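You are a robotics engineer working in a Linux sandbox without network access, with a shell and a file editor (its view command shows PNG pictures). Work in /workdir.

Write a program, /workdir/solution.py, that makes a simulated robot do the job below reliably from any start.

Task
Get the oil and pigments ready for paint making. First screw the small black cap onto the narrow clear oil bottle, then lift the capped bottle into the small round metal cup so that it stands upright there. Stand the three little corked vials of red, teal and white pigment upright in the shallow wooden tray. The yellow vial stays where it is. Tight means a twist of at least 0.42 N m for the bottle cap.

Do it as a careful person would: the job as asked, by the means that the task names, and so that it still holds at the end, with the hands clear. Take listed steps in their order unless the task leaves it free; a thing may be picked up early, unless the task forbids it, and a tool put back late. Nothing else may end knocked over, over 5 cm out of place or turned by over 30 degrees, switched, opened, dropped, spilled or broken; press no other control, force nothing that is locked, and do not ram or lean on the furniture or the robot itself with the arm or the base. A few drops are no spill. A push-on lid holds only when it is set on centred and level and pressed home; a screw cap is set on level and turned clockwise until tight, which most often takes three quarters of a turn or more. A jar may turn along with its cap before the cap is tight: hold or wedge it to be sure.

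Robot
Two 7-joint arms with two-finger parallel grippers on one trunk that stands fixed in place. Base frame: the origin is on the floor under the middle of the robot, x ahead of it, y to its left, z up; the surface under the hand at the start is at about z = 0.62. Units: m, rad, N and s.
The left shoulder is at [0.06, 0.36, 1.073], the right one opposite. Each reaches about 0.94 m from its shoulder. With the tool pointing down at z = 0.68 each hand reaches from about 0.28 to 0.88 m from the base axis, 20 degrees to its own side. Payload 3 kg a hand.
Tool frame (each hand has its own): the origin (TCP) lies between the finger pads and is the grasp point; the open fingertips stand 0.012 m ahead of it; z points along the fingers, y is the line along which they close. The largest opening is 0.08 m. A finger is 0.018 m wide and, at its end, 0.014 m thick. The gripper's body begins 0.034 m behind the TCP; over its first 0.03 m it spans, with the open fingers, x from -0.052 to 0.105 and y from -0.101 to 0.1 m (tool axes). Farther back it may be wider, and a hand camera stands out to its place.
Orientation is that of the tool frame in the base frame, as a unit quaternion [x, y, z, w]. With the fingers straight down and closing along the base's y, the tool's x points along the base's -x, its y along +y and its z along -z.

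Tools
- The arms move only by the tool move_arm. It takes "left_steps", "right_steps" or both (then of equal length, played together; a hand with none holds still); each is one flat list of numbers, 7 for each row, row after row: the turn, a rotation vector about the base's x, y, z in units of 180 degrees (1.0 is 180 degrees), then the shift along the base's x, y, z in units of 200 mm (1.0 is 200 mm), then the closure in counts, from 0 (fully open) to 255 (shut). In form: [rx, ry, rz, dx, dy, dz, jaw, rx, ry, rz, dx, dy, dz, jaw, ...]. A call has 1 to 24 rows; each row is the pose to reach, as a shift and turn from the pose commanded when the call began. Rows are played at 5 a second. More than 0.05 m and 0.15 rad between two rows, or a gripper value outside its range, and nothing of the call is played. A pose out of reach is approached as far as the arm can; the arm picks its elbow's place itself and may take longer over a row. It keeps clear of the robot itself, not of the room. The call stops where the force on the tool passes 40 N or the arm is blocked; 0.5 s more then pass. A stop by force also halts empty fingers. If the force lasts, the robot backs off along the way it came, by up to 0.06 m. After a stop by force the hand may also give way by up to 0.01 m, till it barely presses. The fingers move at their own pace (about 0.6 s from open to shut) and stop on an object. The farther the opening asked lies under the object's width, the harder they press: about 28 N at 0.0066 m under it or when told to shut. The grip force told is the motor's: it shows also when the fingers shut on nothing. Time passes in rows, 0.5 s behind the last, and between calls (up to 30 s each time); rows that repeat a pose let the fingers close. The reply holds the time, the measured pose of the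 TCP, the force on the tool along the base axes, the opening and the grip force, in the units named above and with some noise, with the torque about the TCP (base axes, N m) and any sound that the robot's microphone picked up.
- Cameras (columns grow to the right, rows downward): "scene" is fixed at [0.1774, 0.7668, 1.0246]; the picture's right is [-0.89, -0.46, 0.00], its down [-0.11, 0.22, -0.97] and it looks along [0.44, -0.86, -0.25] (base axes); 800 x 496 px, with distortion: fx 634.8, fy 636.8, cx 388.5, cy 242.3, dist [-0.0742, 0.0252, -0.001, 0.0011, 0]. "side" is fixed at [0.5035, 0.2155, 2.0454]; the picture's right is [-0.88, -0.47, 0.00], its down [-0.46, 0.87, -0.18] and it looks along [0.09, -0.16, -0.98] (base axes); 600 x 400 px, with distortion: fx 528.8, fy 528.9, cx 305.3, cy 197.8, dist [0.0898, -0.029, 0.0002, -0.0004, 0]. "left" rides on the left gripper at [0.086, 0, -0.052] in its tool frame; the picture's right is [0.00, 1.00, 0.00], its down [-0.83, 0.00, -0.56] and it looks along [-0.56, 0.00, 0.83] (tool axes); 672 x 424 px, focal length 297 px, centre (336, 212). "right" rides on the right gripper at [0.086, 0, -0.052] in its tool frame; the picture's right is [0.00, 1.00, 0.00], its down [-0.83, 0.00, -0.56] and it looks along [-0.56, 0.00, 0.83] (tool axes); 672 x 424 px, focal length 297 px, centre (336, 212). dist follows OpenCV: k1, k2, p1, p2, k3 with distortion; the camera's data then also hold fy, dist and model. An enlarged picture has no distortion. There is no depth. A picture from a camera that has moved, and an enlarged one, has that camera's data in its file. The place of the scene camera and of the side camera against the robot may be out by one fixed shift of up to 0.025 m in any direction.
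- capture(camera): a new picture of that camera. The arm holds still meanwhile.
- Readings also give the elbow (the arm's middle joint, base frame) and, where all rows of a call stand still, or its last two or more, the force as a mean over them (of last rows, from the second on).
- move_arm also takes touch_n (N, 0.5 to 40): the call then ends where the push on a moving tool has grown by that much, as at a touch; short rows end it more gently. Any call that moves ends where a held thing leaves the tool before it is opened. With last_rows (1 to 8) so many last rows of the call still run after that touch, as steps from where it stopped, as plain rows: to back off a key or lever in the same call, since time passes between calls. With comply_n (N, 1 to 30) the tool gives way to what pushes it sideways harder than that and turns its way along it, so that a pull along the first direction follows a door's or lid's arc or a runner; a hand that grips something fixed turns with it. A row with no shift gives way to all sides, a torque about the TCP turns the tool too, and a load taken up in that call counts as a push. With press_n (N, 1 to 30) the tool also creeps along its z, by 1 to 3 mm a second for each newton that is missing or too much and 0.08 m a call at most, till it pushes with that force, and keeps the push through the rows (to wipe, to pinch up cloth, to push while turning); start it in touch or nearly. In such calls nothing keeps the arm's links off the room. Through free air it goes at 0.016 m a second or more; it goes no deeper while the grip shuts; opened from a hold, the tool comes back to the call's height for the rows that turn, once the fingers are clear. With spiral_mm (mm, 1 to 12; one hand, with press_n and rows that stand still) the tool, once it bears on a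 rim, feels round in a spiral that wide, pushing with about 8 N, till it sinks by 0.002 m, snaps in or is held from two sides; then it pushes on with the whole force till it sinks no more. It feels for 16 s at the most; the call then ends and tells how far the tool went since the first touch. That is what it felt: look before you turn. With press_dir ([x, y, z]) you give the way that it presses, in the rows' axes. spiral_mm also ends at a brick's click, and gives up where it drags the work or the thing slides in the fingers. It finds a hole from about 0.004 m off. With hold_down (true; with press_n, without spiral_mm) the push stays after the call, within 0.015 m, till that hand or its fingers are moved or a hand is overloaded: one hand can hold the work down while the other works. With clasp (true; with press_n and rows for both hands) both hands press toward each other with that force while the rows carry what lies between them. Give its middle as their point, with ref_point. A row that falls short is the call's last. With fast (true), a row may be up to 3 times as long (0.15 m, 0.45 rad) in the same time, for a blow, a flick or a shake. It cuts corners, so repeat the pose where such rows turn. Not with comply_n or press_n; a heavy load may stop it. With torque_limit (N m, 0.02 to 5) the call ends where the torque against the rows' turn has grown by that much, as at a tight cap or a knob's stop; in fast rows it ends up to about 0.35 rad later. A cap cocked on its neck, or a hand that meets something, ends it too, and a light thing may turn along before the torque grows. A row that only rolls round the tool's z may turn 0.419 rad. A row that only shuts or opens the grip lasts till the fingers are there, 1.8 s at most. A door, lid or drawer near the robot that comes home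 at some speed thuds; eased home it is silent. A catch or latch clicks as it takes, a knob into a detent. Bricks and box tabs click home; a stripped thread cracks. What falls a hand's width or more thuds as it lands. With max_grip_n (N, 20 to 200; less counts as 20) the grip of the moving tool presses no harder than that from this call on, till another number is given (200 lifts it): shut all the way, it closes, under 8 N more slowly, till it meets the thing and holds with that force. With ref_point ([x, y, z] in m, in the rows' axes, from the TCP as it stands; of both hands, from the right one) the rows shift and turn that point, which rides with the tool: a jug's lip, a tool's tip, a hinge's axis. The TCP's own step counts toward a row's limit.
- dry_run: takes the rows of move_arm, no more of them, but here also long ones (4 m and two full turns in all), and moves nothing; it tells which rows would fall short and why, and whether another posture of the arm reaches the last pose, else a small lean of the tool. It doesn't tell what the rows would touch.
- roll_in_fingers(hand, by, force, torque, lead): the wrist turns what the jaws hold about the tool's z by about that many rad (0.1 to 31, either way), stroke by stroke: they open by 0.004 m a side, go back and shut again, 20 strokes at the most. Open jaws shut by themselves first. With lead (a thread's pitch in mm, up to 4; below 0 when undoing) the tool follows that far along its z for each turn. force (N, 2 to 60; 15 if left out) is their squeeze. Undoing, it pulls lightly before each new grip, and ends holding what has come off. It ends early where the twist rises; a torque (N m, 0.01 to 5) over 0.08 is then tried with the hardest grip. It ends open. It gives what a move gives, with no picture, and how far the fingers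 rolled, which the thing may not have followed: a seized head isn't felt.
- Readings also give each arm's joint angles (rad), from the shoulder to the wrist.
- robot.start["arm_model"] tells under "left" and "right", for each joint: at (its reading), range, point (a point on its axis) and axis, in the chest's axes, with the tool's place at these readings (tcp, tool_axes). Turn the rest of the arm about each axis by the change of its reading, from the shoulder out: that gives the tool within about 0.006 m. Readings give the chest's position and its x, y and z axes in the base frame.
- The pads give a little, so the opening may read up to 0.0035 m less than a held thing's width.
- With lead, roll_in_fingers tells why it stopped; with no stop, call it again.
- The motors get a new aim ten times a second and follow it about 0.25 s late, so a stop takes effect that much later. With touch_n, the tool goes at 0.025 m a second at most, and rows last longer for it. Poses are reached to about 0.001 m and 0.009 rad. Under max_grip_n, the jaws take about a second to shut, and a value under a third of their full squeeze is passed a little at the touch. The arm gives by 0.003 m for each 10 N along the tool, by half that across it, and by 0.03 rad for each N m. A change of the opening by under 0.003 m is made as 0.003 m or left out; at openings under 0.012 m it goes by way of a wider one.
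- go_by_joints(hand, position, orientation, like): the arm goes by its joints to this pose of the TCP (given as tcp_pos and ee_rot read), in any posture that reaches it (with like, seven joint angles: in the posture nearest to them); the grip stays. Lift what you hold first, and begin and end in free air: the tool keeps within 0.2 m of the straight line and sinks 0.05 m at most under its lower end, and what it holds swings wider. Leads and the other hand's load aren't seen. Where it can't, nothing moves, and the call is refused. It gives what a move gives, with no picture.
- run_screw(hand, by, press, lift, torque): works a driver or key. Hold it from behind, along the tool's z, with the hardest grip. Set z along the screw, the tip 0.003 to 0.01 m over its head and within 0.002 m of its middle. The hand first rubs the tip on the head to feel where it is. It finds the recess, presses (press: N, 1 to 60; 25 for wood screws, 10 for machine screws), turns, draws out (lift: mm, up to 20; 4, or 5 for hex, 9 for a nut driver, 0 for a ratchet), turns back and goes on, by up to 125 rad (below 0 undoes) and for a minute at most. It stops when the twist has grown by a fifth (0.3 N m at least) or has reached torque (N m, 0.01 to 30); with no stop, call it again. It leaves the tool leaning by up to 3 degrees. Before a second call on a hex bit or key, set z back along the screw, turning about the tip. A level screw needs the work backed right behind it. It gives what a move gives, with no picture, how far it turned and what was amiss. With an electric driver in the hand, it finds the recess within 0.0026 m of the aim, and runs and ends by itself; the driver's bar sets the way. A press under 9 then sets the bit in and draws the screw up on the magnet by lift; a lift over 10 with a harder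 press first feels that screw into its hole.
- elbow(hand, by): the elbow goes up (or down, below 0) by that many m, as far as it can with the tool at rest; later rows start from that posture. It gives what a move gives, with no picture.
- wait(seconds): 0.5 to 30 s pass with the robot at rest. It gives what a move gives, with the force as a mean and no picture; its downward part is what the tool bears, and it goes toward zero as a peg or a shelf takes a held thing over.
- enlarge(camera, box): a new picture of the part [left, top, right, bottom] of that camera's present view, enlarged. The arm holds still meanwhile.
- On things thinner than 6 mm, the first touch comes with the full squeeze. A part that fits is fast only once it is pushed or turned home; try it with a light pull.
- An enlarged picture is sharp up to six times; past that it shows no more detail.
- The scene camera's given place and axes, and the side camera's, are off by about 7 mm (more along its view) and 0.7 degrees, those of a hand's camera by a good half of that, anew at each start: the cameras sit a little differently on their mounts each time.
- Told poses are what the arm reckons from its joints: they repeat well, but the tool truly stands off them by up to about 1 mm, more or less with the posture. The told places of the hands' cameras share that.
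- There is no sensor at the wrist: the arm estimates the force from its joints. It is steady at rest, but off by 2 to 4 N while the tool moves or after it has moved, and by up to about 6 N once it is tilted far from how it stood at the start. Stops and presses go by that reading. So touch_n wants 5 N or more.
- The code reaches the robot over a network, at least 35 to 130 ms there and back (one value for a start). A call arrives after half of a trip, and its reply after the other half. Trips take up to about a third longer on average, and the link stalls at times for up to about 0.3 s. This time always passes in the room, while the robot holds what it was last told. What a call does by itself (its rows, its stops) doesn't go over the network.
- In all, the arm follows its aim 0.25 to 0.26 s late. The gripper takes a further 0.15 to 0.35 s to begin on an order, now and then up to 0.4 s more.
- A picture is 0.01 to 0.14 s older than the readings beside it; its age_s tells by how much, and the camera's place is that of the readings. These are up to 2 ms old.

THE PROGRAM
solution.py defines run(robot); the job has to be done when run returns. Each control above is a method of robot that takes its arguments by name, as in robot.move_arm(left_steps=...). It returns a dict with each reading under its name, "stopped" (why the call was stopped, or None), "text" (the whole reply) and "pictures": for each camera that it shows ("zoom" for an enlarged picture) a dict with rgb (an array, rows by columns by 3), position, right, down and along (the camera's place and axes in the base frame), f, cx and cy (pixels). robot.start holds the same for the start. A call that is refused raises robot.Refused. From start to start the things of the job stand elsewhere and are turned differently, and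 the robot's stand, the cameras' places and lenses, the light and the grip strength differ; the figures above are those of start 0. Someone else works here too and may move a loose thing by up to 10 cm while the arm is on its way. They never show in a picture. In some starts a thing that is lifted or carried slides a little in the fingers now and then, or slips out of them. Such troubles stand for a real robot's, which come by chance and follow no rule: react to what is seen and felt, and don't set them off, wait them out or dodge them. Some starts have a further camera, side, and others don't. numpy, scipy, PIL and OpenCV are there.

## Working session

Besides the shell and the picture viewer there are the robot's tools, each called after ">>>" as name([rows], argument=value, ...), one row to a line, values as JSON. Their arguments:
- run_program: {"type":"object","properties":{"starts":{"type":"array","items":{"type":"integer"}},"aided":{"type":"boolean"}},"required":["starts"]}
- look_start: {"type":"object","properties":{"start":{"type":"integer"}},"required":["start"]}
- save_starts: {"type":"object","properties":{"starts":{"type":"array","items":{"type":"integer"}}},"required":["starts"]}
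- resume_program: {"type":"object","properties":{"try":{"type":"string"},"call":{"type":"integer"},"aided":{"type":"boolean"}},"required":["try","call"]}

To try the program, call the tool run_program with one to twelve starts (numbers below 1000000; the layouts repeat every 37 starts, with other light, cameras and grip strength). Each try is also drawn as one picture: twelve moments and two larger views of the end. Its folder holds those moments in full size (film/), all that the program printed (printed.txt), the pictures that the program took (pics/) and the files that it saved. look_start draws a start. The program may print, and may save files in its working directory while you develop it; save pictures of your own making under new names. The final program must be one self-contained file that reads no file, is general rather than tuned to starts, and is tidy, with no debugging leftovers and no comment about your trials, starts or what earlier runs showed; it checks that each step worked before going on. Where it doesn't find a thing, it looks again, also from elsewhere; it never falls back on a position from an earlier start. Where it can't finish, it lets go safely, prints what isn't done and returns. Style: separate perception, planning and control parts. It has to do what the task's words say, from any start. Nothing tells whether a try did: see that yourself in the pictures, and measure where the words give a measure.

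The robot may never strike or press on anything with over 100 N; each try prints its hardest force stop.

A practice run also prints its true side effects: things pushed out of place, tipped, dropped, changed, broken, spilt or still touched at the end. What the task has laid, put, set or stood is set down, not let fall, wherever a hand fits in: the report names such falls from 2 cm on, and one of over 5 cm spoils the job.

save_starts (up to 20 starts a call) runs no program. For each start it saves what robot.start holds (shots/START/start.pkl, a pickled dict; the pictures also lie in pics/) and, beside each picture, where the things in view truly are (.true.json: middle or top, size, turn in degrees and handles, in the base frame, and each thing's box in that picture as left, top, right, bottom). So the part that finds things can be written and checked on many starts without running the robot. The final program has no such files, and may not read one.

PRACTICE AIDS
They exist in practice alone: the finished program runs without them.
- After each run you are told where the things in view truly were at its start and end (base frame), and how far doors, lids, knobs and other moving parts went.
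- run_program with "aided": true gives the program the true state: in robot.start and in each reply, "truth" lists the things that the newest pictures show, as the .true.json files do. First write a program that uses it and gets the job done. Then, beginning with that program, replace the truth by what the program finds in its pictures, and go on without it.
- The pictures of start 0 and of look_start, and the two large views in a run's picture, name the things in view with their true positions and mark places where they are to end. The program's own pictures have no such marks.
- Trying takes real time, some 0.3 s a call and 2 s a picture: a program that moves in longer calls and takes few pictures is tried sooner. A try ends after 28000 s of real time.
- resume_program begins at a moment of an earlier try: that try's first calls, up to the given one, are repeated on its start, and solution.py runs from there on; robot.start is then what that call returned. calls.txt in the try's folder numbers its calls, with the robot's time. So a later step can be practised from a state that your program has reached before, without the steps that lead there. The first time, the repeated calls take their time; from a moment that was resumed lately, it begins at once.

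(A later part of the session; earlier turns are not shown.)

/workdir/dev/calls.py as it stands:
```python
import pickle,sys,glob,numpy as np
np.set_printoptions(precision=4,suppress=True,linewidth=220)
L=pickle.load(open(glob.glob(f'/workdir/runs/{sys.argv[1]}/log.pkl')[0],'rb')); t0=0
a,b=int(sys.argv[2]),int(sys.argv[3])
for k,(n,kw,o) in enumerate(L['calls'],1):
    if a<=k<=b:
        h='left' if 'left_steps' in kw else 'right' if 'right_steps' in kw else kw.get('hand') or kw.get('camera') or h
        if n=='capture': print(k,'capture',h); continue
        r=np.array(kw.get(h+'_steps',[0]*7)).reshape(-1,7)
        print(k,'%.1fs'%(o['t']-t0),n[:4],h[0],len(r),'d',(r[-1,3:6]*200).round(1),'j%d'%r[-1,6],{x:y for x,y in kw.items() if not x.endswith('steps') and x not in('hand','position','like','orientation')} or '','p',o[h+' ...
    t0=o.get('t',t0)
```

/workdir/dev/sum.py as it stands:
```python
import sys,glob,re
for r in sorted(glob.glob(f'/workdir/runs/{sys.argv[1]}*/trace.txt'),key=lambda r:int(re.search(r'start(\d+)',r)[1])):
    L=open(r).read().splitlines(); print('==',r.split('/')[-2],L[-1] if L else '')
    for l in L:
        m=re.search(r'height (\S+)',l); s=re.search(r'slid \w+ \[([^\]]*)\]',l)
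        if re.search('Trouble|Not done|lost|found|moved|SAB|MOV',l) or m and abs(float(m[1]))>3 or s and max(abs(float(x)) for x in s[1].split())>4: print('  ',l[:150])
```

>>> run_program(starts=[113,114,115,116,117,118,119,120,121,122,123,124])

```text
start 113: the program ran to its end; ended at 349 s after 212 calls; force stops 1, the hardest at 40 N; side effects: vial tray was pushed out of place; picture: runs/029_start113/film.png
truly, at the start (base frame, m): linseed oil bottle middle [0.417, 0.33, 0.704], turned 168.0 degrees; medium cup middle [0.856, 0.025, 0.65], turned 154.0 degrees; pigment vial middle [0.391, -0.149, 0.648], turned -145.0 degrees; vial tray middle [0.702, -0.057, 0.635], turned -91.0 degrees; pigment vial middle [0.476, -0.163, 0.648], turned -118.0 degrees; pigment vial middle [0.55, -0.318, 0.648], turned 64.0 degrees; bottle cap middle [0.56, 0.16, 0.628], turned 0.0 degrees; desk fan vanes middle [0.805, 0.357, 0.885], turned to 0.0 degrees (shut 0.0, open 180.0); pigment vial middle [0.74, -0.2, 0.648], turned 0.0 degrees; desk fan speed dial middle [0.779, 0.348, 0.667], turned to 0.0 degrees (shut 0.0, open 120.0); top plan chest drawer middle [0.599, 0.07, 0.532], slid to 0.0 (shut 0.0, open 0.613); desk fan middle [0.845, 0.372, 0.819], turned -70.0 degrees
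truly, at the end (base frame, m): linseed oil bottle middle [0.855, 0.025, 0.712], turned 33.0 degrees; medium cup middle [0.856, 0.025, 0.65], turned 154.0 degrees; pigment vial middle [0.723, 0.062, 0.653], turned -114.0 degrees; vial tray middle [0.727, 0.019, 0.635], turned -84.0 degrees; pigment vial middle [0.699, 0.0, 0.653], turned -110.0 degrees; pigment vial middle [0.74, 0.019, 0.653], turned 67.0 degrees; desk fan vanes middle [0.805, 0.357, 0.885], turned to 0.0 degrees (shut 0.0, open 180.0)
truly, parts that move: desk fan vanes turns from 0 (shut) to 180 (open) degrees: 0 at the start, 0 to 0 on the way, 0 at the end; desk fan speed dial turns from 0 (shut) to 120 (open) degrees: 0 at the start, 0 to 0 on the way, 0 at the end; top plan chest drawer slides from 0 (shut) to 613 (open) mm: 0 at the start, 0 to 0 on the way, 0 at the end; radio volume knob turns from 0 (shut) to 270 (open) degrees: 0 at the start, 0 to 0 on the way, 0 at the end; second plan chest drawer slides from 0 (shut) to 613 (open) mm: 0 at the start, 0 to 0 on the way, 0 at the end; third plan chest drawer slides from 0 (shut) to 613 (open) mm: 0 at the start, 0 to 0 on the way, 0 at the end; fourth plan chest drawer slides from 0 (shut) to 613 (open) mm: 0 at the start, 0 to 0 on the way, 0 at the end; radio tuning knob turns from 0 (shut) to 270 (open) degrees: 0 at the start, 0 to 0 on the way, 0 at the end
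#144 Trouble: the white did not come to rest where it should
#149 Trouble: the white did not come to rest where it should
#154 Trouble: a move was stopped: stopped in row 2 (right hand): the force on the tool passed its limit at 40 N (the readings are from after the stop); the commanded pose is now the measured one
#212 END views 66 sim 349 real 1290

start 114: the program ran to its end; ended at 283 s after 168 calls; force stops 0; side effects: none; picture: runs/029_start114/film.png
truly, at the start (base frame, m): linseed oil bottle middle [0.381, 0.236, 0.704], turned 20.0 degrees; medium cup middle [0.855, -0.015, 0.65], turned -115.0 degrees; pigment vial middle [0.468, -0.297, 0.648], turned 98.0 degrees; vial tray middle [0.594, -0.124, 0.635], turned 26.0 degrees; pigment vial middle [0.406, -0.223, 0.648], turned 150.0 degrees; pigment vial middle [0.773, -0.379, 0.648], turned -97.0 degrees; desk fan vanes middle [0.805, 0.257, 0.885], turned to 0.0 degrees (shut 0.0, open 180.0); bottle cap middle [0.56, 0.06, 0.628], turned 0.0 degrees; pigment vial middle [0.74, -0.3, 0.648], turned 0.0 degrees; desk fan speed dial middle [0.779, 0.248, 0.667], turned to 0.0 degrees (shut 0.0, open 120.0); desk fan middle [0.845, 0.272, 0.819], turned -70.0 degrees
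truly, at the end (base frame, m): linseed oil bottle middle [0.855, -0.016, 0.712], turned -26.0 degrees; medium cup middle [0.855, -0.015, 0.65], turned -115.0 degrees; pigment vial middle [0.593, -0.155, 0.653], turned 98.0 degrees; vial tray middle [0.594, -0.124, 0.635], turned 26.0 degrees; pigment vial middle [0.575, -0.117, 0.653], turned 149.0 degrees; pigment vial middle [0.633, -0.105, 0.653], turned -51.0 degrees; blue paint swatch middle [0.443, 0.61, 0.852], turned -90.0 degrees; desk fan vanes middle [0.805, 0.257, 0.885], turned to 0.0 degrees (shut 0.0, open 180.0)
truly, parts that move: desk fan vanes turns from 0 (shut) to 180 (open) degrees: 0 at the start, 0 to 0 on the way, 0 at the end; desk fan speed dial turns from 0 (shut) to 120 (open) degrees: 0 at the start, 0 to 0 on the way, 0 at the end; top plan chest drawer slides from 0 (shut) to 613 (open) mm: 0 at the start, 0 to 0 on the way, 0 at the end; light box dimmer dial turns from 0 (shut) to 120 (open) degrees: 0 at the start, 0 to 0 on the way, 0 at the end; second plan chest drawer slides from 0 (shut) to 613 (open) mm: 0 at the start, 0 to 0 on the way, 0 at the end; third plan chest drawer slides from 0 (shut) to 613 (open) mm: 0 at the start, 0 to 0 on the way, 0 at the end; fourth plan chest drawer slides from 0 (shut) to 613 (open) mm: 0 at the start, 0 to 0 on the way, 0 at the end; radio volume knob turns from 0 (shut) to 270 (open) degrees: 0 at the start, 0 to 0 on the way, 0 at the end
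#168 END views 57 sim 283 real 1112

start 115: the program ran to its end; ended at 255 s after 160 calls; force stops 0; side effects: none; picture: runs/029_start115/film.png
truly, at the start (base frame, m): linseed oil bottle middle [0.556, 0.231, 0.704], turned 119.0 degrees; medium cup middle [0.763, -0.035, 0.65], turned 18.0 degrees; pigment vial middle [0.546, 0.071, 0.648], turned -74.0 degrees; vial tray middle [0.561, -0.1, 0.635], turned 1.0 degrees; pigment vial middle [0.707, -0.389, 0.648], turned 114.0 degrees; pigment vial middle [0.894, -0.314, 0.648], turned 107.0 degrees; desk fan vanes middle [0.855, 0.257, 0.885], turned to 0.0 degrees (shut 0.0, open 180.0); pigment vial middle [0.79, -0.3, 0.648], turned 0.0 degrees; blue paint swatch middle [0.493, 0.61, 0.852], turned -90.0 degrees; bottle cap middle [0.61, 0.06, 0.628], turned 0.0 degrees
truly, at the end (base frame, m): linseed oil bottle middle [0.763, -0.035, 0.712], turned 90.0 degrees; medium cup middle [0.763, -0.035, 0.65], turned 18.0 degrees; pigment vial middle [0.546, -0.071, 0.653], turned -90.0 degrees; vial tray middle [0.561, -0.1, 0.635], turned 1.0 degrees; pigment vial middle [0.546, -0.115, 0.653], turned 144.0 degrees; pigment vial middle [0.591, -0.1, 0.653], turned -103.0 degrees; blue paint swatch middle [0.493, 0.61, 0.852], turned -90.0 degrees; light box dimmer dial middle [0.566, 0.67, 0.895], turned to 0.0 degrees (shut 0.0, open 120.0)
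truly, parts that move: desk fan vanes turns from 0 (shut) to 180 (open) degrees: 0 at the start, 0 to 0 on the way, 0 at the end; desk fan speed dial turns from 0 (shut) to 120 (open) degrees: 0 at the start, 0 to 0 on the way, 0 at the end; light box dimmer dial turns from 0 (shut) to 120 (open) degrees: 0 at the start, 0 to 0 on the way, 0 at the end; top plan chest drawer slides from 0 (shut) to 613 (open) mm: 0 at the start, 0 to 0 on the way, 0 at the end; second plan chest drawer slides from 0 (shut) to 613 (open) mm: 0 at the start, 0 to 0 on the way, 0 at the end; third plan chest drawer slides from 0 (shut) to 613 (open) mm: 0 at the start, 0 to 0 on the way, 0 at the end; fourth plan chest drawer slides from 0 (shut) to 613 (open) mm: 0 at the start, 0 to 0 on the way, 0 at the end; radio volume knob turns from 0 (shut) to 270 (open) degrees: 0 at the start, 0 to 0 on the way, 0 at the end
#160 END views 51 sim 256 real 1164

start 116: the program ran to its end; ended at 295 s after 169 calls; force stops 0; side effects: none; picture: runs/029_start116/film.png
truly, at the start (base frame, m): linseed oil bottle middle [0.594, 0.406, 0.704], turned 38.0 degrees; medium cup middle [0.882, 0.132, 0.65], turned 3.0 degrees; pigment vial middle [0.471, 0.001, 0.648], turned -71.0 degrees; vial tray middle [0.783, -0.04, 0.635], turned -87.0 degrees; pigment vial middle [0.632, -0.063, 0.648], turned 135.0 degrees; pigment vial middle [0.565, -0.195, 0.648], turned -56.0 degrees; pigment vial middle [0.84, -0.2, 0.648], turned 0.0 degrees; blue paint swatch middle [0.543, 0.71, 0.852], turned -90.0 degrees; bottle cap middle [0.66, 0.16, 0.628], turned 0.0 degrees
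truly, at the end (base frame, m): linseed oil bottle middle [0.879, 0.131, 0.712], turned -21.0 degrees; medium cup middle [0.882, 0.132, 0.65], turned 3.0 degrees; pigment vial middle [0.784, -0.084, 0.653], turned -88.0 degrees; vial tray middle [0.783, -0.04, 0.635], turned -86.0 degrees; pigment vial middle [0.796, -0.039, 0.653], turned 135.0 degrees; pigment vial middle [0.755, -0.041, 0.653], turned -56.0 degrees
truly, parts that move: desk fan vanes turns from 0 (shut) to 180 (open) degrees: 0 at the start, 0 to 0 on the way, 0 at the end; desk fan speed dial turns from 0 (shut) to 120 (open) degrees: 0 at the start, 0 to 0 on the way, 0 at the end; light box dimmer dial turns from 0 (shut) to 120 (open) degrees: 0 at the start, 0 to 0 on the way, 0 at the end; top plan chest drawer slides from 0 (shut) to 613 (open) mm: 0 at the start, 0 to 0 on the way, 0 at the end; second plan chest drawer slides from 0 (shut) to 613 (open) mm: 0 at the start, 0 to 0 on the way, 0 at the end; third plan chest drawer slides from 0 (shut) to 613 (open) mm: 0 at the start, 0 to 0 on the way, 0 at the end; fourth plan chest drawer slides from 0 (shut) to 613 (open) mm: 0 at the start, 0 to 0 on the way, 0 at the end; radio volume knob turns from 0 (shut) to 270 (open) degrees: 0 at the start, 0 to 0 on the way, 0 at the end
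#169 END views 52 sim 295 real 1120

start 117: the program ran to its end; ended at 296 s after 190 calls; force stops 0; side effects: none; picture: runs/029_start117/film.png
truly, at the start (base frame, m): linseed oil bottle middle [0.519, 0.197, 0.704], turned -11.0 degrees; medium cup middle [0.892, 0.048, 0.65], turned -94.0 degrees; pigment vial middle [0.515, -0.154, 0.648], turned -75.0 degrees; vial tray middle [0.695, -0.02, 0.635], turned -17.0 degrees; pigment vial middle [0.568, -0.127, 0.648], turned -132.0 degrees; pigment vial middle [0.847, -0.051, 0.648], turned 18.0 degrees; desk fan vanes middle [0.855, 0.307, 0.885], turned to 0.0 degrees (shut 0.0, open 180.0); desk fan middle [0.895, 0.322, 0.819], turned -70.0 degrees; desk fan speed dial middle [0.829, 0.298, 0.667], turned to 0.0 degrees (shut 0.0, open 120.0); bottle cap middle [0.61, 0.11, 0.628], turned 0.0 degrees; pigment vial middle [0.79, -0.25, 0.648], turned 0.0 degrees
truly, at the end (base frame, m): linseed oil bottle middle [0.892, 0.049, 0.712], turned -56.0 degrees; medium cup middle [0.892, 0.048, 0.65], turned -93.0 degrees; pigment vial middle [0.701, -0.052, 0.653], turned -58.0 degrees; vial tray middle [0.695, -0.02, 0.635], turned -17.0 degrees; pigment vial middle [0.668, -0.011, 0.653], turned -132.0 degrees; pigment vial middle [0.714, -0.01, 0.653], turned 32.0 degrees; track light switch middle [0.426, -0.784, 1.1], turned to -7.0 degrees (shut -7.0, open 7.0); studio light switch middle [0.38, -0.784, 1.1], turned to 7.0 degrees (shut -7.0, open 7.0)
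truly, parts that move: desk fan vanes turns from 0 (shut) to 180 (open) degrees: 0 at the start, 0 to 0 on the way, 0 at the end; desk fan speed dial turns from 0 (shut) to 120 (open) degrees: 0 at the start, 0 to 0 on the way, 0 at the end; track light switch turns from -7 (shut) to 7 (open) degrees: -7 at the start, -7 to -7 on the way, -7 at the end; studio light switch turns from -7 (shut) to 7 (open) degrees: 7 at the start, 7 to 7 on the way, 7 at the end; top plan chest drawer slides from 0 (shut) to 613 (open) mm: 0 at the start, 0 to 0 on the way, 0 at the end; second plan chest drawer slides from 0 (shut) to 613 (open) mm: 0 at the start, 0 to 0 on the way, 0 at the end; third plan chest drawer slides from 0 (shut) to 613 (open) mm: 0 at the start, 0 to 0 on the way, 0 at the end; fourth plan chest drawer slides from 0 (shut) to 613 (open) mm: 0 at the start, 0 to 0 on the way, 0 at the end
#190 END views 54 sim 296 real 1144

start 118: the program ran to its end; ended at 280 s after 165 calls; force stops 0; side effects: none; picture: runs/029_start118/film.png
truly, at the start (base frame, m): linseed oil bottle middle [0.633, 0.343, 0.704], turned -53.0 degrees; medium cup middle [0.79, 0.097, 0.65], turned -84.0 degrees; pigment vial middle [0.61, -0.115, 0.648], turned 51.0 degrees; vial tray middle [0.752, -0.058, 0.635], turned 89.0 degrees; pigment vial middle [0.615, -0.261, 0.648], turned -116.0 degrees; pigment vial middle [0.858, -0.197, 0.648], turned 149.0 degrees; blue paint swatch middle [0.493, 0.66, 0.852], turned -90.0 degrees; light box dimmer dial middle [0.566, 0.72, 0.895], turned to 0.0 degrees (shut 0.0, open 120.0); drawing pencil middle [0.498, 0.86, 0.854], turned -85.0 degrees; tape drawer middle [0.635, 0.926, 0.729], slid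 to 0.0 (shut 0.0, open 0.335); light box middle [0.748, 0.86, 0.891], turned -90.0 degrees; pigment vial middle [0.79, -0.25, 0.648], turned 0.0 degrees
truly, at the end (base frame, m): linseed oil bottle middle [0.79, 0.096, 0.712], turned -40.0 degrees; medium cup middle [0.79, 0.097, 0.65], turned -84.0 degrees; pigment vial middle [0.723, -0.043, 0.653], turned 51.0 degrees; vial tray middle [0.752, -0.058, 0.635], turned 89.0 degrees; pigment vial middle [0.752, -0.09, 0.653], turned -100.0 degrees; pigment vial middle [0.767, -0.043, 0.653], turned 165.0 degrees; blue paint swatch middle [0.493, 0.66, 0.852], turned -90.0 degrees; light box dimmer dial middle [0.566, 0.72, 0.895], turned to 0.0 degrees (shut 0.0, open 120.0)
truly, parts that move: light box dimmer dial turns from 0 (shut) to 120 (open) degrees: 0 at the start, 0 to 0 on the way, 0 at the end; tape drawer slides from 0 (shut) to 335 (open) mm: 0 at the start, 0 to 0 on the way, 0 at the end; desk fan vanes turns from 0 (shut) to 180 (open) degrees: 0 at the start, 0 to 0 on the way, 0 at the end; desk fan speed dial turns from 0 (shut) to 120 (open) degrees: 0 at the start, 0 to 0 on the way, 0 at the end; top plan chest drawer slides from 0 (shut) to 613 (open) mm: 0 at the start, 0 to 0 on the way, 0 at the end; second plan chest drawer slides from 0 (shut) to 613 (open) mm: 0 at the start, 0 to 0 on the way, 0 at the end; third plan chest drawer slides from 0 (shut) to 613 (open) mm: 0 at the start, 0 to 0 on the way, 0 at the end; radio volume knob turns from 0 (shut) to 270 (open) degrees: 0 at the start, 0 to 0 on the way, 0 at the end
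#165 END views 51 sim 280 real 1092

start 119: the program ran to its end; ended at 335 s after 186 calls; force stops 0; side effects: none; picture: runs/029_start119/film.png
truly, at the start (base frame, m): linseed oil bottle middle [0.578, 0.501, 0.704], turned 62.0 degrees; medium cup middle [0.775, 0.138, 0.65], turned 17.0 degrees; pigment vial middle [0.661, 0.264, 0.648], turned 131.0 degrees; vial tray middle [0.815, -0.006, 0.635], turned -5.0 degrees; pigment vial middle [0.626, -0.012, 0.648], turned -81.0 degrees; pigment vial middle [0.521, -0.312, 0.648], turned -55.0 degrees; blue paint swatch middle [0.493, 0.71, 0.852], turned -90.0 degrees; desk fan vanes middle [0.855, 0.357, 0.885], turned to 0.0 degrees (shut 0.0, open 180.0); bottle cap middle [0.61, 0.16, 0.628], turned 0.0 degrees; light box dimmer dial middle [0.566, 0.77, 0.895], turned to 0.0 degrees (shut 0.0, open 120.0); desk fan speed dial middle [0.829, 0.348, 0.667], turned to 0.0 degrees (shut 0.0, open 120.0)
truly, at the end (base frame, m): linseed oil bottle middle [0.775, 0.137, 0.712], turned 45.0 degrees; medium cup middle [0.775, 0.138, 0.65], turned 17.0 degrees; pigment vial middle [0.773, 0.012, 0.653], turned 72.0 degrees; vial tray middle [0.815, -0.006, 0.635], turned -5.0 degrees; pigment vial middle [0.815, -0.006, 0.653], turned -66.0 degrees; pigment vial middle [0.784, -0.032, 0.653], turned -53.0 degrees; track light switch middle [0.426, -0.734, 1.1], turned to -7.0 degrees (shut -7.0, open 7.0); studio light switch middle [0.38, -0.734, 1.1], turned to 7.0 degrees (shut -7.0, open 7.0); blue paint swatch middle [0.493, 0.71, 0.852], turned -90.0 degrees
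truly, parts that move: desk fan vanes turns from 0 (shut) to 180 (open) degrees: 0 at the start, 0 to 0 on the way, 0 at the end; light box dimmer dial turns from 0 (shut) to 120 (open) degrees: 0 at the start, 0 to 0 on the way, 0 at the end; desk fan speed dial turns from 0 (shut) to 120 (open) degrees: 0 at the start, 0 to 0 on the way, 0 at the end; top plan chest drawer slides from 0 (shut) to 613 (open) mm: 0 at the start, 0 to 0 on the way, 0 at the end; second plan chest drawer slides from 0 (shut) to 613 (open) mm: 0 at the start, 0 to 0 on the way, 0 at the end; third plan chest drawer slides from 0 (shut) to 613 (open) mm: 0 at the start, 0 to 0 on the way, 0 at the end; fourth plan chest drawer slides from 0 (shut) to 613 (open) mm: 0 at the start, 0 to 0 on the way, 0 at the end; radio volume knob turns from 0 (shut) to 270 (open) degrees: 0 at the start, 0 to 0 on the way, 0 at the end
#186 END views 59 sim 334 real 1323

start 120: the program ran to its end; ended at 295 s after 183 calls; force stops 0; side effects: none; picture: runs/029_start120/film.png
truly, at the start (base frame, m): linseed oil bottle middle [0.562, 0.415, 0.704], turned 97.0 degrees; medium cup middle [0.901, 0.13, 0.65], turned 149.0 degrees; pigment vial middle [0.781, -0.024, 0.648], turned 151.0 degrees; vial tray middle [0.612, -0.142, 0.635], turned 82.0 degrees; pigment vial middle [0.434, -0.133, 0.648], turned 176.0 degrees; pigment vial middle [0.853, -0.118, 0.648], turned 72.0 degrees; desk fan vanes middle [0.855, 0.357, 0.885], turned to 0.0 degrees (shut 0.0, open 180.0); pigment vial middle [0.79, -0.2, 0.648], turned 0.0 degrees; bottle cap middle [0.61, 0.16, 0.628], turned 0.0 degrees; radio volume knob middle [0.921, -0.302, 0.676], turned to 0.0 degrees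 (shut 0.0, open 270.0); radio middle [0.972, -0.25, 0.716], turned -90.0 degrees; desk fan speed dial middle [0.829, 0.348, 0.667], turned to 0.0 degrees (shut 0.0, open 120.0); desk fan middle [0.895, 0.372, 0.819], turned -70.0 degrees; radio tuning knob middle [0.921, -0.349, 0.676], turned to 0.0 degrees (shut 0.0, open 270.0); top plan chest drawer middle [0.649, 0.07, 0.532], slid to 0.0 (shut 0.0, open 0.613)
truly, at the end (base frame, m): linseed oil bottle middle [0.899, 0.13, 0.712], turned 9.0 degrees; medium cup middle [0.901, 0.13, 0.65], turned 149.0 degrees; pigment vial middle [0.638, -0.16, 0.653], turned 137.0 degrees; vial tray middle [0.612, -0.142, 0.635], turned 82.0 degrees; pigment vial middle [0.595, -0.155, 0.653], turned 161.0 degrees; pigment vial middle [0.615, -0.112, 0.653], turned -63.0 degrees
truly, parts that move: desk fan vanes turns from 0 (shut) to 180 (open) degrees: 0 at the start, 0 to 0 on the way, 0 at the end; radio volume knob turns from 0 (shut) to 270 (open) degrees: 0 at the start, 0 to 0 on the way, 0 at the end; desk fan speed dial turns from 0 (shut) to 120 (open) degrees: 0 at the start, 0 to 0 on the way, 0 at the end; radio tuning knob turns from 0 (shut) to 270 (open) degrees: 0 at the start, 0 to 0 on the way, 0 at the end; top plan chest drawer slides from 0 (shut) to 613 (open) mm: 0 at the start, 0 to 0 on the way, 0 at the end; second plan chest drawer slides from 0 (shut) to 613 (open) mm: 0 at the start, 0 to 0 on the way, 0 at the end; third plan chest drawer slides from 0 (shut) to 613 (open) mm: 0 at the start, 0 to 0 on the way, 0 at the end; fourth plan chest drawer slides from 0 (shut) to 613 (open) mm: 0 at the start, 0 to 0 on the way, 0 at the end
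#183 END views 57 sim 294 real 1161

start 121: the program ran to its end; ended at 271 s after 177 calls; force stops 0; side effects: none; picture: runs/029_start121/film.png
truly, at the start (base frame, m): linseed oil bottle middle [0.554, -0.032, 0.704], turned -37.0 degrees; medium cup middle [0.785, 0.011, 0.65], turned -111.0 degrees; pigment vial middle [0.567, -0.21, 0.648], turned -145.0 degrees; vial tray middle [0.792, -0.136, 0.635], turned 11.0 degrees; pigment vial middle [0.777, -0.354, 0.648], turned 40.0 degrees; pigment vial middle [0.57, -0.481, 0.648], turned 58.0 degrees; bottle cap middle [0.61, 0.06, 0.628], turned 0.0 degrees; pigment vial middle [0.79, -0.3, 0.648], turned 0.0 degrees; desk fan vanes middle [0.855, 0.257, 0.885], turned to 0.0 degrees (shut 0.0, open 180.0)
truly, at the end (base frame, m): linseed oil bottle middle [0.785, 0.011, 0.712], turned -46.0 degrees; medium cup middle [0.785, 0.011, 0.65], turned -111.0 degrees; pigment vial middle [0.789, -0.121, 0.653], turned -130.0 degrees; vial tray middle [0.792, -0.136, 0.635], turned 11.0 degrees; pigment vial middle [0.797, -0.163, 0.653], turned 39.0 degrees; pigment vial middle [0.751, -0.144, 0.653], turned 133.0 degrees
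truly, parts that move: desk fan vanes turns from 0 (shut) to 180 (open) degrees: 0 at the start, 0 to 0 on the way, 0 at the end; desk fan speed dial turns from 0 (shut) to 120 (open) degrees: 0 at the start, 0 to 0 on the way, 0 at the end; top plan chest drawer slides from 0 (shut) to 613 (open) mm: 0 at the start, 0 to 0 on the way, 0 at the end; second plan chest drawer slides from 0 (shut) to 613 (open) mm: 0 at the start, 0 to 0 on the way, 0 at the end; third plan chest drawer slides from 0 (shut) to 613 (open) mm: 0 at the start, 0 to 0 on the way, 0 at the end; radio volume knob turns from 0 (shut) to 270 (open) degrees: 0 at the start, 0 to 0 on the way, 0 at the end; radio tuning knob turns from 0 (shut) to 270 (open) degrees: 0 at the start, 0 to 0 on the way, 0 at the end
#177 END views 48 sim 271 real 998

start 122: the program ran to its end; ended at 271 s after 156 calls; force stops 0; side effects: none; picture: runs/029_start122/film.png
truly, at the start (base frame, m): linseed oil bottle middle [0.5, 0.213, 0.704], turned -34.0 degrees; medium cup middle [0.875, 0.08, 0.65], turned -92.0 degrees; pigment vial middle [0.617, -0.193, 0.648], turned -100.0 degrees; vial tray middle [0.854, -0.096, 0.635], turned 70.0 degrees; pigment vial middle [0.602, -0.252, 0.648], turned -96.0 degrees; pigment vial middle [0.653, -0.38, 0.648], turned -21.0 degrees; desk fan vanes middle [0.905, 0.307, 0.885], turned to 0.0 degrees (shut 0.0, open 180.0); bottle cap middle [0.66, 0.11, 0.628], turned 0.0 degrees; desk fan speed dial middle [0.879, 0.298, 0.667], turned to 0.0 degrees (shut 0.0, open 120.0); desk fan middle [0.945, 0.322, 0.819], turned -70.0 degrees; blue paint swatch middle [0.543, 0.66, 0.852], turned -90.0 degrees
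truly, at the end (base frame, m): linseed oil bottle middle [0.875, 0.081, 0.712], turned -94.0 degrees; medium cup middle [0.875, 0.08, 0.65], turned -92.0 degrees; pigment vial middle [0.862, -0.115, 0.653], turned -40.0 degrees; vial tray middle [0.854, -0.096, 0.635], turned 70.0 degrees; pigment vial middle [0.828, -0.086, 0.653], turned -66.0 degrees; pigment vial middle [0.826, -0.131, 0.653], turned -6.0 degrees; blue paint swatch middle [0.543, 0.66, 0.852], turned -90.0 degrees; studio light switch middle [0.43, -0.784, 1.1], turned to 7.0 degrees (shut -7.0, open 7.0); wet room light switch middle [0.384, -0.784, 1.1], turned to 7.0 degrees (shut -7.0, open 7.0)
truly, parts that move: desk fan vanes turns from 0 (shut) to 180 (open) degrees: 0 at the start, 0 to 0 on the way, 0 at the end; desk fan speed dial turns from 0 (shut) to 120 (open) degrees: 0 at the start, 0 to 0 on the way, 0 at the end; studio light switch turns from -7 (shut) to 7 (open) degrees: 7 at the start, 7 to 7 on the way, 7 at the end; wet room light switch turns from -7 (shut) to 7 (open) degrees: 7 at the start, 7 to 7 on the way, 7 at the end; track light switch turns from -7 (shut) to 7 (open) degrees: -7 at the start, -7 to -7 on the way, -7 at the end; top plan chest drawer slides from 0 (shut) to 613 (open) mm: 0 at the start, 0 to 0 on the way, 0 at the end; second plan chest drawer slides from 0 (shut) to 613 (open) mm: 0 at the start, 0 to 0 on the way, 0 at the end; third plan chest drawer slides from 0 (shut) to 613 (open) mm: 0 at the start, 0 to 0 on the way, 0 at the end
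#156 END views 51 sim 271 real 931

start 123: the program ran to its end; ended at 284 s after 171 calls; force stops 0; side effects: none; picture: runs/029_start123/film.png
truly, at the start (base frame, m): linseed oil bottle middle [0.5, 0.334, 0.704], turned 28.0 degrees; medium cup middle [0.685, 0.058, 0.65], turned 7.0 degrees; pigment vial middle [0.557, -0.09, 0.648], turned 8.0 degrees; vial tray middle [0.825, -0.153, 0.635], turned -97.0 degrees; pigment vial middle [0.676, -0.351, 0.648], turned -15.0 degrees; pigment vial middle [0.643, -0.253, 0.648], turned -68.0 degrees; pigment vial middle [0.79, -0.3, 0.648], turned 0.0 degrees; bottle cap middle [0.61, 0.06, 0.628], turned 0.0 degrees; desk fan vanes middle [0.855, 0.257, 0.885], turned to 0.0 degrees (shut 0.0, open 180.0)
truly, at the end (base frame, m): linseed oil bottle middle [0.683, 0.057, 0.712], turned 13.0 degrees; medium cup middle [0.685, 0.058, 0.65], turned 7.0 degrees; pigment vial middle [0.804, -0.196, 0.653], turned -37.0 degrees; vial tray middle [0.825, -0.153, 0.635], turned -97.0 degrees; pigment vial middle [0.798, -0.136, 0.653], turned 0.0 degrees; pigment vial middle [0.839, -0.155, 0.653], turned -54.0 degrees; blue paint swatch middle [0.493, 0.61, 0.852], turned -90.0 degrees
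truly, parts that move: desk fan vanes turns from 0 (shut) to 180 (open) degrees: 0 at the start, 0 to 0 on the way, 0 at the end; desk fan speed dial turns from 0 (shut) to 120 (open) degrees: 0 at the start, 0 to 0 on the way, 0 at the end; top plan chest drawer slides from 0 (shut) to 613 (open) mm: 0 at the start, 0 to 0 on the way, 0 at the end; light box dimmer dial turns from 0 (shut) to 120 (open) degrees: 0 at the start, 0 to 0 on the way, 0 at the end; second plan chest drawer slides from 0 (shut) to 613 (open) mm: 0 at the start, 0 to 0 on the way, 0 at the end; third plan chest drawer slides from 0 (shut) to 613 (open) mm: 0 at the start, 0 to 0 on the way, 0 at the end; fourth plan chest drawer slides from 0 (shut) to 613 (open) mm: 0 at the start, 0 to 0 on the way, 0 at the end; radio volume knob turns from 0 (shut) to 270 (open) degrees: 0 at the start, 0 to 0 on the way, 0 at the end
#171 END views 57 sim 284 real 1081

start 124: the program ran to its end; ended at 334 s after 206 calls; force stops 0; side effects: none; picture: runs/029_start124/film.png
truly, at the start (base frame, m): linseed oil bottle middle [0.502, 0.207, 0.704], turned -129.0 degrees; medium cup middle [0.6, -0.058, 0.65], turned -70.0 degrees; pigment vial middle [0.476, 0.038, 0.648], turned -50.0 degrees; vial tray middle [0.783, -0.181, 0.635], turned -91.0 degrees; pigment vial middle [0.451, -0.074, 0.648], turned 112.0 degrees; pigment vial middle [0.502, -0.169, 0.648], turned 58.0 degrees; desk fan vanes middle [0.855, 0.257, 0.885], turned to 0.0 degrees (shut 0.0, open 180.0); bottle cap middle [0.61, 0.06, 0.628], turned 0.0 degrees; desk fan speed dial middle [0.829, 0.248, 0.667], turned to 0.0 degrees (shut 0.0, open 120.0); desk fan middle [0.895, 0.272, 0.819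], turned -70.0 degrees; pigment vial middle [0.79, -0.3, 0.648], turned 0.0 degrees; blue paint swatch middle [0.493, 0.61, 0.852], turned -90.0 degrees
truly, at the end (base frame, m): linseed oil bottle middle [0.6, -0.058, 0.712], turned -144.0 degrees; medium cup middle [0.6, -0.058, 0.65], turned -70.0 degrees; pigment vial middle [0.782, -0.212, 0.653], turned 41.0 degrees; vial tray middle [0.783, -0.181, 0.635], turned -91.0 degrees; pigment vial middle [0.755, -0.166, 0.653], turned 52.0 degrees; pigment vial middle [0.797, -0.153, 0.653], turned -106.0 degrees; blue paint swatch middle [0.493, 0.61, 0.852], turned -90.0 degrees; light box dimmer dial middle [0.566, 0.67, 0.895], turned to 0.0 degrees (shut 0.0, open 120.0); bottle cap middle [0.6, -0.058, 0.792], turned 127.0 degrees
truly, parts that move: desk fan vanes turns from 0 (shut) to 180 (open) degrees: 0 at the start, 0 to 0 on the way, 0 at the end; desk fan speed dial turns from 0 (shut) to 120 (open) degrees: 0 at the start, 0 to 0 on the way, 0 at the end; light box dimmer dial turns from 0 (shut) to 120 (open) degrees: 0 at the start, 0 to 0 on the way, 0 at the end; top plan chest drawer slides from 0 (shut) to 613 (open) mm: 0 at the start, 0 to 0 on the way, 0 at the end; second plan chest drawer slides from 0 (shut) to 613 (open) mm: 0 at the start, 0 to 0 on the way, 0 at the end; third plan chest drawer slides from 0 (shut) to 613 (open) mm: 0 at the start, 0 to 0 on the way, 0 at the end; fourth plan chest drawer slides from 0 (shut) to 613 (open) mm: 0 at the start, 0 to 0 on the way, 0 at the end; radio volume knob turns from 0 (shut) to 270 (open) degrees: 0 at the start, 0 to 0 on the way, 0 at the end
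#115 Trouble: the white slipped out of the fingers
#206 END views 65 sim 334 real 1179
```

```bash
cd /workdir; python3 dev/sum.py 029; cat runs/029_start113/trace.txt; python3 dev/calls.py 029_start113 128 160
```

```text
== 029_start113 #212 t349 END views 66 sim 349 real 1290
   #138 t240   v42 lost tray
   #139 t240   v43 lost teal
   #139 t240   v43 teal found [0.7   0.    0.654] [0. 0. 1.]
   #139 t240   v43 tray found [0.727 0.017 0.635] [0. 0. 1.]
   #144 t250    height 33.7
   #144 t250 Trouble: the white did not come to rest where it should
   #149 t258    height 33.4
   #149 t258 Trouble: the white did not come to rest where it should
   #154 t264 Trouble: a move was stopped: stopped in row 2 (right hand): the force on the tool passed its limit at 40 N (the readings are from after the 
   #155 t265    height 28.3
   #160 t272   v47 white found [ 0.629 -0.109  0.648] [0. 0. 1.]
== 029_start114 #168 t283 END views 57 sim 283 real 1112
== 029_start115 #160 t256 END views 51 sim 256 real 1164
== 029_start116 #169 t295 END views 52 sim 295 real 1120
== 029_start117 #190 t296 END views 54 sim 296 real 1144
== 029_start118 #165 t280 END views 51 sim 280 real 1092
== 029_start119 #186 t334 END views 59 sim 334 real 1323
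   #60 t116    height 8.8
   #137 t253   v40 lost teal
   #141 t258   v42 teal found [ 0.815 -0.007  0.654] [0. 0. 1.]
   #176 t311   v54 lost teal
   #185 t328   v58 teal found [ 0.816 -0.005  0.654] [0. 0. 1.]
== 029_start120 #183 t294 END views 57 sim 294 real 1161
== 029_start121 #177 t271 END views 48 sim 271 real 998
== 029_start122 #156 t271 END views 51 sim 271 real 931
   #44 t83    height 9.0
== 029_start123 #171 t284 END views 57 sim 284 real 1081
== 029_start124 #206 t334 END views 65 sim 334 real 1179
   #115 t204 Trouble: the white slipped out of the fingers
   #120 t209   v34 white found [ 0.503 -0.204  0.632] [-0.46 -0.89  0.  ]
#17 t21 pick bottle left tilt-15 [0.417 0.33  0.781] c0.6
#26 t62 set_down left [0.382 0.272 0.62 ]
#30 t68    height 0.7
#34 t75 hold_bottle bottle right tilt-88 [0.381 0.268 0.688] c0.7
#45 t94 pick cap left tilt0 [0.56  0.159 0.634] c0.2
#59 t116    height -0.7
#59 t116 screw_cap left
#79 t162 pick bottle left tilt-30 [0.381 0.272 0.784] c1.0
#93 t179 set_down left [0.856 0.025 0.628]
#96 t186    height -0.1
#101 t195 pick teal right tilt0 [ 0.476 -0.164  0.655] c0.0
#117 t212 set_down right [ 0.673 -0.072  0.625]
#119 t217    height 0.3
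#122 t219 pick white right tilt0 [ 0.55  -0.32   0.655] c0.0
#138 t240   v42 lost tray
#139 t240   v43 lost teal
#139 t240   v43 teal found [0.7   0.    0.654] [0. 0. 1.]
#139 t240   v43 tray found [0.727 0.017 0.635] [0. 0. 1.]
#142 t246 set_down right [ 0.73  -0.011  0.625]
#144 t250    height 33.7
#144 t250 Trouble: the white did not come to rest where it should
#144 t250 put_aside right
#148 t254 set_down right [ 0.632 -0.108  0.62 ]
#149 t258    height 33.4
#149 t258 Trouble: the white did not come to rest where it should
#149 t258 put_aside right
#153 t263 set_down right [ 0.632 -0.108  0.62 ]
#154 t264 Trouble: a move was stopped: stopped in row 2 (right hand): the force on the tool passed its limit at 40 N (the readings are from after the stop); the commanded pose is now the measured one
#155 t265    height 28.3
#159 t272 overview
#160 t272   v47 white found [ 0.629 -0.109  0.648] [0. 0. 1.]
#161 t272 pick white left tilt0 [ 0.629 -0.11   0.655] c0.0
#177 t295 set_down left [0.74  0.019 0.625]
#180 t302    height -0.3
#183 t304 pick red left tilt15 [ 0.39  -0.15   0.655] c0.5
#198 t330 set_down left [0.723 0.062 0.625]
#201 t336    height 0.0
#204 t339 overview
#212 t349 END views 66 sim 349 real 1290
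128 3.6s move r 13 d [  0.2   1.1 -75. ] j114 {'touch_n': 10} p [0.5496, -0.3191, 0.6547] F [-0.2, 0.5, 1.4] T [-0.22, -0.01, 0.0] op 0.0439 
129 capture right
130 0.9s move r 1 d [0.4 0.7 0.2] j114  p [0.5503, -0.3175, 0.655] F [-1.3, -0.7, 0.6] T [-0.07, -0.16, -0.02] op 0.0439 
131 1.1s move r 1 d [0. 0. 0.] j255  p [0.5502, -0.3176, 0.6548] F [-1.5, -0.7, 0.8] T [-0.08, -0.17, -0.02] op 0.0235 
132 capture right
133 capture left
134 1.8s move r 2 d [ 0.   0.  15.8] j255  p [0.5504, -0.3177, 0.6712] F [-0.5, -1.0, 0.0] T [0.14, -0.18, -0.25] op 0.0235 
135 2.6s move r 10 d [106.5 145.5  33.6] j255  p [0.657, -0.1726, 0.7045] F [-1.1, 0.6, -0.1] T [-0.13, -0.26, -0.14] op 0.0163 
136 capture right
137 2.1s move r 7 d [72.9 99.5  2.4] j255  p [0.7296, -0.0735, 0.7073] F [-0.8, -1.1, 0.4] T [0.0, -0.4, -0.1] op 0.0163 
138 capture right
139 capture left
140 4.3s move r 2 d [ 0.  0. 28.] j255  p [0.7296, -0.0733, 0.7341] F [-1.1, -0.1, -0.6] T [-0.1, -0.28, -0.1] op 0.0163 
141 1.6s move r 5 d [ 0.6 61.4  0. ] j255  p [0.7309, -0.0116, 0.7356] F [-1.0, -0.4, -0.6] T [-0.13, -0.25, 0.02] op 0.0163 
142 capture right
143 0.9s move r 1 d [0.1 0.6 0. ] j255  p [0.73, -0.0107, 0.7351] F [-0.4, -0.5, 0.5] T [-0.11, -0.23, 0.01] op 0.0163 
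144 2.8s move r 14 d [  0.   0. -65.] j255 {'touch_n': 7} p [0.7303, -0.0106, 0.6937] F [-0.3, -0.4, 0.2] T [-0.13, -0.19, 0.09] op 0.0163 stopped in row 12 (right hand): the force on the tool changed by as much as
145 1.2s move r 3 d [ 0.2 -0.1 41.4] j255  p [0.73, -0.0111, 0.7346] F [0.0, -0.5, -0.6] T [-0.1, -0.22, -0.06] op 0.0163 
146 1.7s move r 1 d [ 0.   0.  -0.1] j255  p [0.73, -0.0111, 0.7345] F [0.1, -0.9, 0.2] T [-0.11, -0.22, -0.06] op 0.0163 
147 1.9s move r 7 d [-98.5 -97.3   0. ] j255  p [0.6318, -0.1084, 0.7354] F [0.2, 1.2, 0.5] T [0.07, 0.03, 0.16] op 0.0163 
148 capture right
149 3.2s move r 15 d [  0.   0. -70.] j255 {'touch_n': 7} p [0.6319, -0.1085, 0.6884] F [0.8, -1.4, 0.5] T [0.25, 0.06, -0.03] op 0.0163 stopped in row 12 (right hand): the force on the tool changed by as much as
150 1.4s move r 4 d [ 0.1  0.5 47. ] j255  p [0.632, -0.1078, 0.7352] F [-0.2, 0.2, -0.8] T [-0.07, -0.03, -0.31] op 0.0163 
151 2.9s move r 5 d [  0.    0.  -64.4] j255  p [0.637, -0.1057, 0.6876] F [-3.2, -1.9, 33.1] T [-0.46, -0.15, -0.11] op 0.0167 
152 0.7s move r 1 d [-0.  0.  0.] j255  p [0.637, -0.1056, 0.6876] F [-3.1, -2.0, 32.7] T [-0.41, -0.14, -0.12] op 0.0167 
153 capture right
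154 1.2s move r 2 d [ -3.5  -1.7 -11.6] j255  p [0.6368, -0.1064, 0.6835] F [0.5, -0.1, 0.8] T [0.02, 0.03, -0.11] op 0.017 stopped in row 2 (right hand): the force on the tool passed its limit at 40
155 1.0s move r 4 d [  0.    0.  -18.4] j255 {'touch_n': 7} p [0.6368, -0.1062, 0.6834] F [-0.1, 0.1, 1.3] T [-0.01, 0.0, -0.08] op 0.017 stopped in row 2 (right hand): the force on the tool changed by as much as 
156 0.9s move r 1 d [0. 0. 0.] j162  p [0.6368, -0.1062, 0.6833] F [0.0, 0.3, 1.0] T [-0.01, 0.0, -0.12] op 0.0289 
157 1.4s move r 4 d [ 0.  -0.2 46.7] j162  p [0.6363, -0.1067, 0.7301] F [-0.2, -1.2, -0.3] T [0.12, -0.01, -0.19] op 0.0289 
158 2.7s go_b r 1 d [0 0 0] j0  p [0.5819, -0.2301, 0.9662] F [-1.2, -0.6, -0.3] T [-0.07, -0.14, -0.08] op 0.0289 
159 1.8s go_b r 1 d [0 0 0] j0  p [0.4201, -0.3394, 1.0803] F [-0.7, -0.5, 0.3] T [0.22, -0.26, -0.18] op 0.0289 
160 capture left
```

View /workdir/runs/029_start113/film.png

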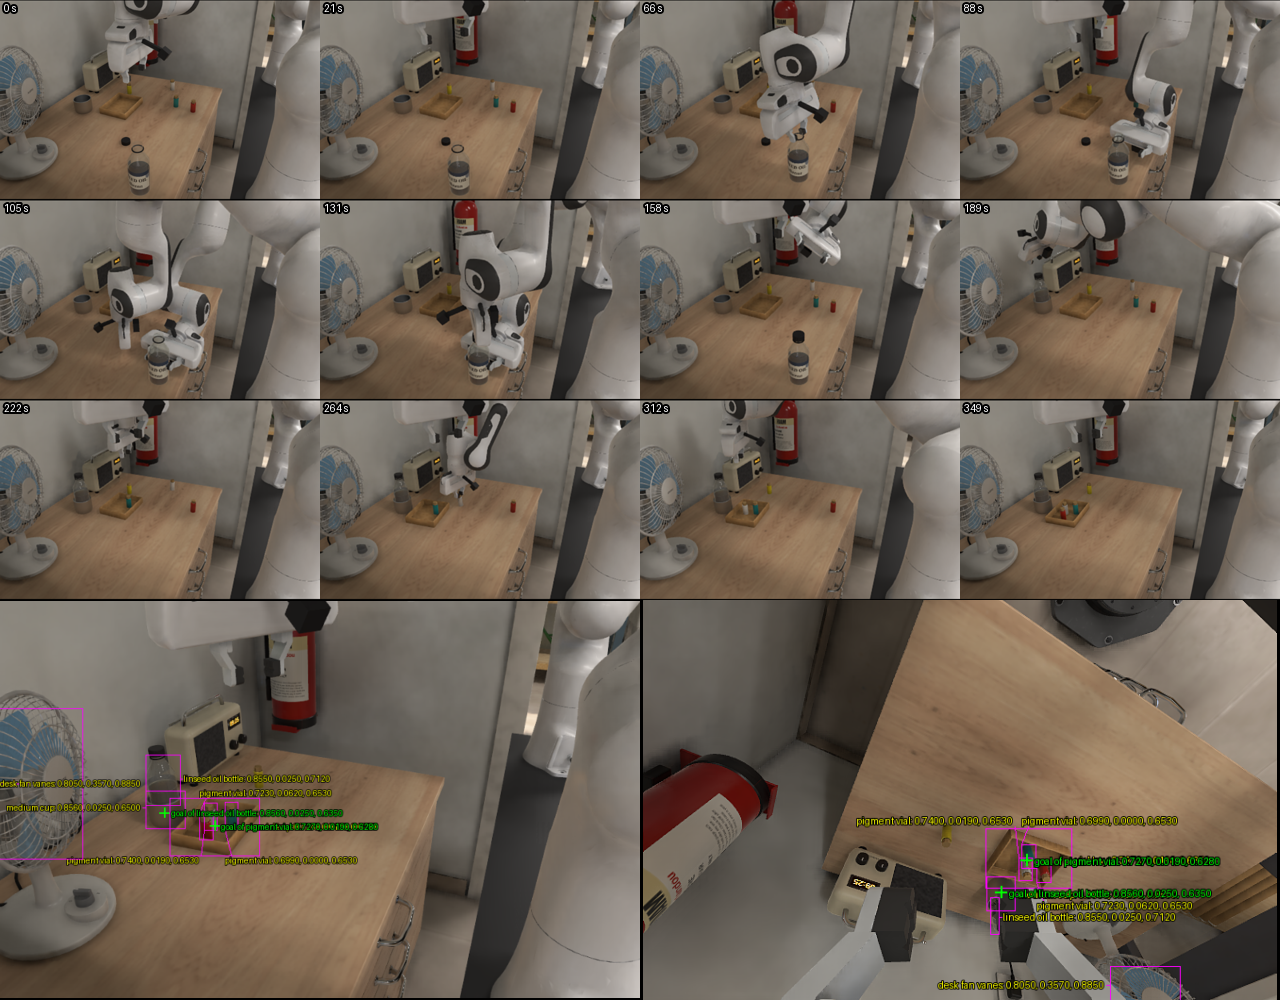

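```bash
cd /workdir; cat dev/rp.py; cat dev/vw.py; python3 dev/vw.py 3 600 029_start113:39 029_start113:41 029_start113:42 029_start113:43 029_start113:45 029_start113:46
```

```text
import sys; sys.path[:0]=['/workdir','/workdir/dev']
import pickle,glob,time,numpy as np
from sol import *
np.set_printoptions(precision=3,suppress=True,linewidth=200)
def load(run): return pickle.load(open(glob.glob(f'/workdir/runs/{run}/log.pkl')[0],'rb'))
def mk(n,st): return Thing(n,CAPPED_BOTTLE if st[2] else SHAPES[n],st[0].copy(),st[1].copy())
def view(L,k):
    v=L['views'][k]; pic=dict(v['pic']); pic['rgb']=cv2.imdecode(pic['rgb'],1); l=v['load']
    if l: l=mk(l[0],(l[1],l[2],v['known'][l[0]][2]))
    return View(v['hand'],pic,v['pose'],v['opening'],v['other'],l)
def eyes(run,L=None):
    import os
    f=glob.glob(f'/workdir/runs/{run}')[0]+'/eyes.pkl'
    if os.path.exists(f):
        e=Eyes(); e.woods,e.mounts,e.bench=pickle.load(open(f,'rb')); return e
    L=L or load(run); e=Eyes(); e.survey([view(L,k) for k in range(10)]); pickle.dump((e.woods,e.mounts,e.bench),open(f,'wb')); return e
def state(e,L,k,key='known'):
    v=L['views'][k]; e.things.clear(); e.things.update({n:mk(n,s) for n,s in v[key].items()}); e.lost=set(v['lost']); e.errors=dict.fromkeys(e.things,0.002)
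    e.shapes={n:(e.things[n].shape if n in e.things else s) for n,s in SHAPES.items() if n!='cap' or not('bottle' in e.things and e.things['bottle'].shape is CAPPED_BOTTLE)}
def reading(L,c):
    while 'left_tcp_pos' not in L['calls'][c-1][2]: c-=1
    return L['calls'][c-1][2]
TN={'cap':'bottle cap','bottle':'linseed oil bottle','cup':'medium cup','tray':'vial tray'}
def true_of(L,k,thing):
    c=[t for t in L['views'][k]['truth'] or [] if t['name']==TN.get(thing.name,'pigment vial')]
    mid=thing.middle-(0.002*thing.axis if thing.shape is CAPPED_BOTTLE else 0)
    c=sorted(c,key=lambda t:norm(np.array(t['centre'])-mid))
    return (np.array(c[0]['centre'])-mid,c[0]['tilt']) if c else (None,None)
def runs(p): return [r.split('/')[-2] for r in sorted(glob.glob(f'/workdir/runs/{p}/log.pkl'))]
import pickle,sys,glob,cv2,numpy as np
from PIL import Image,ImageDraw
# vw.py cols width run:view[:crop] ...
cols,w=int(sys.argv[1]),int(sys.argv[2]); ims=[]; C={}
for a in sys.argv[3:]:
    r,k,*c=a.split(':')
    if r not in C: C[r]=pickle.load(open(glob.glob(f'/workdir/runs/{r}/log.pkl')[0],'rb'))
    v=C[r]['views'][int(k)]; im=Image.fromarray(cv2.imdecode(v['pic']['rgb'],1))
    if c: im=im.crop(tuple(map(int,c[0].split(','))) if ',' in c[0] else (186,140,486,424))
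    im=im.resize((w,int(im.height*w/im.width)),Image.LANCZOS); ImageDraw.Draw(im).text((3,3),f"{r} v{k} c{v['call']} {v['hand']}",fill=(255,255,0)); ims.append(im)
h=max(i.height for i in ims); W=Image.new('RGB',(w*cols,h*((len(ims)+cols-1)//cols)))
for k,i in enumerate(ims): W.paste(i,((k%cols)*w,(k//cols)*h))
W.save('/workdir/pics/m.png')
```

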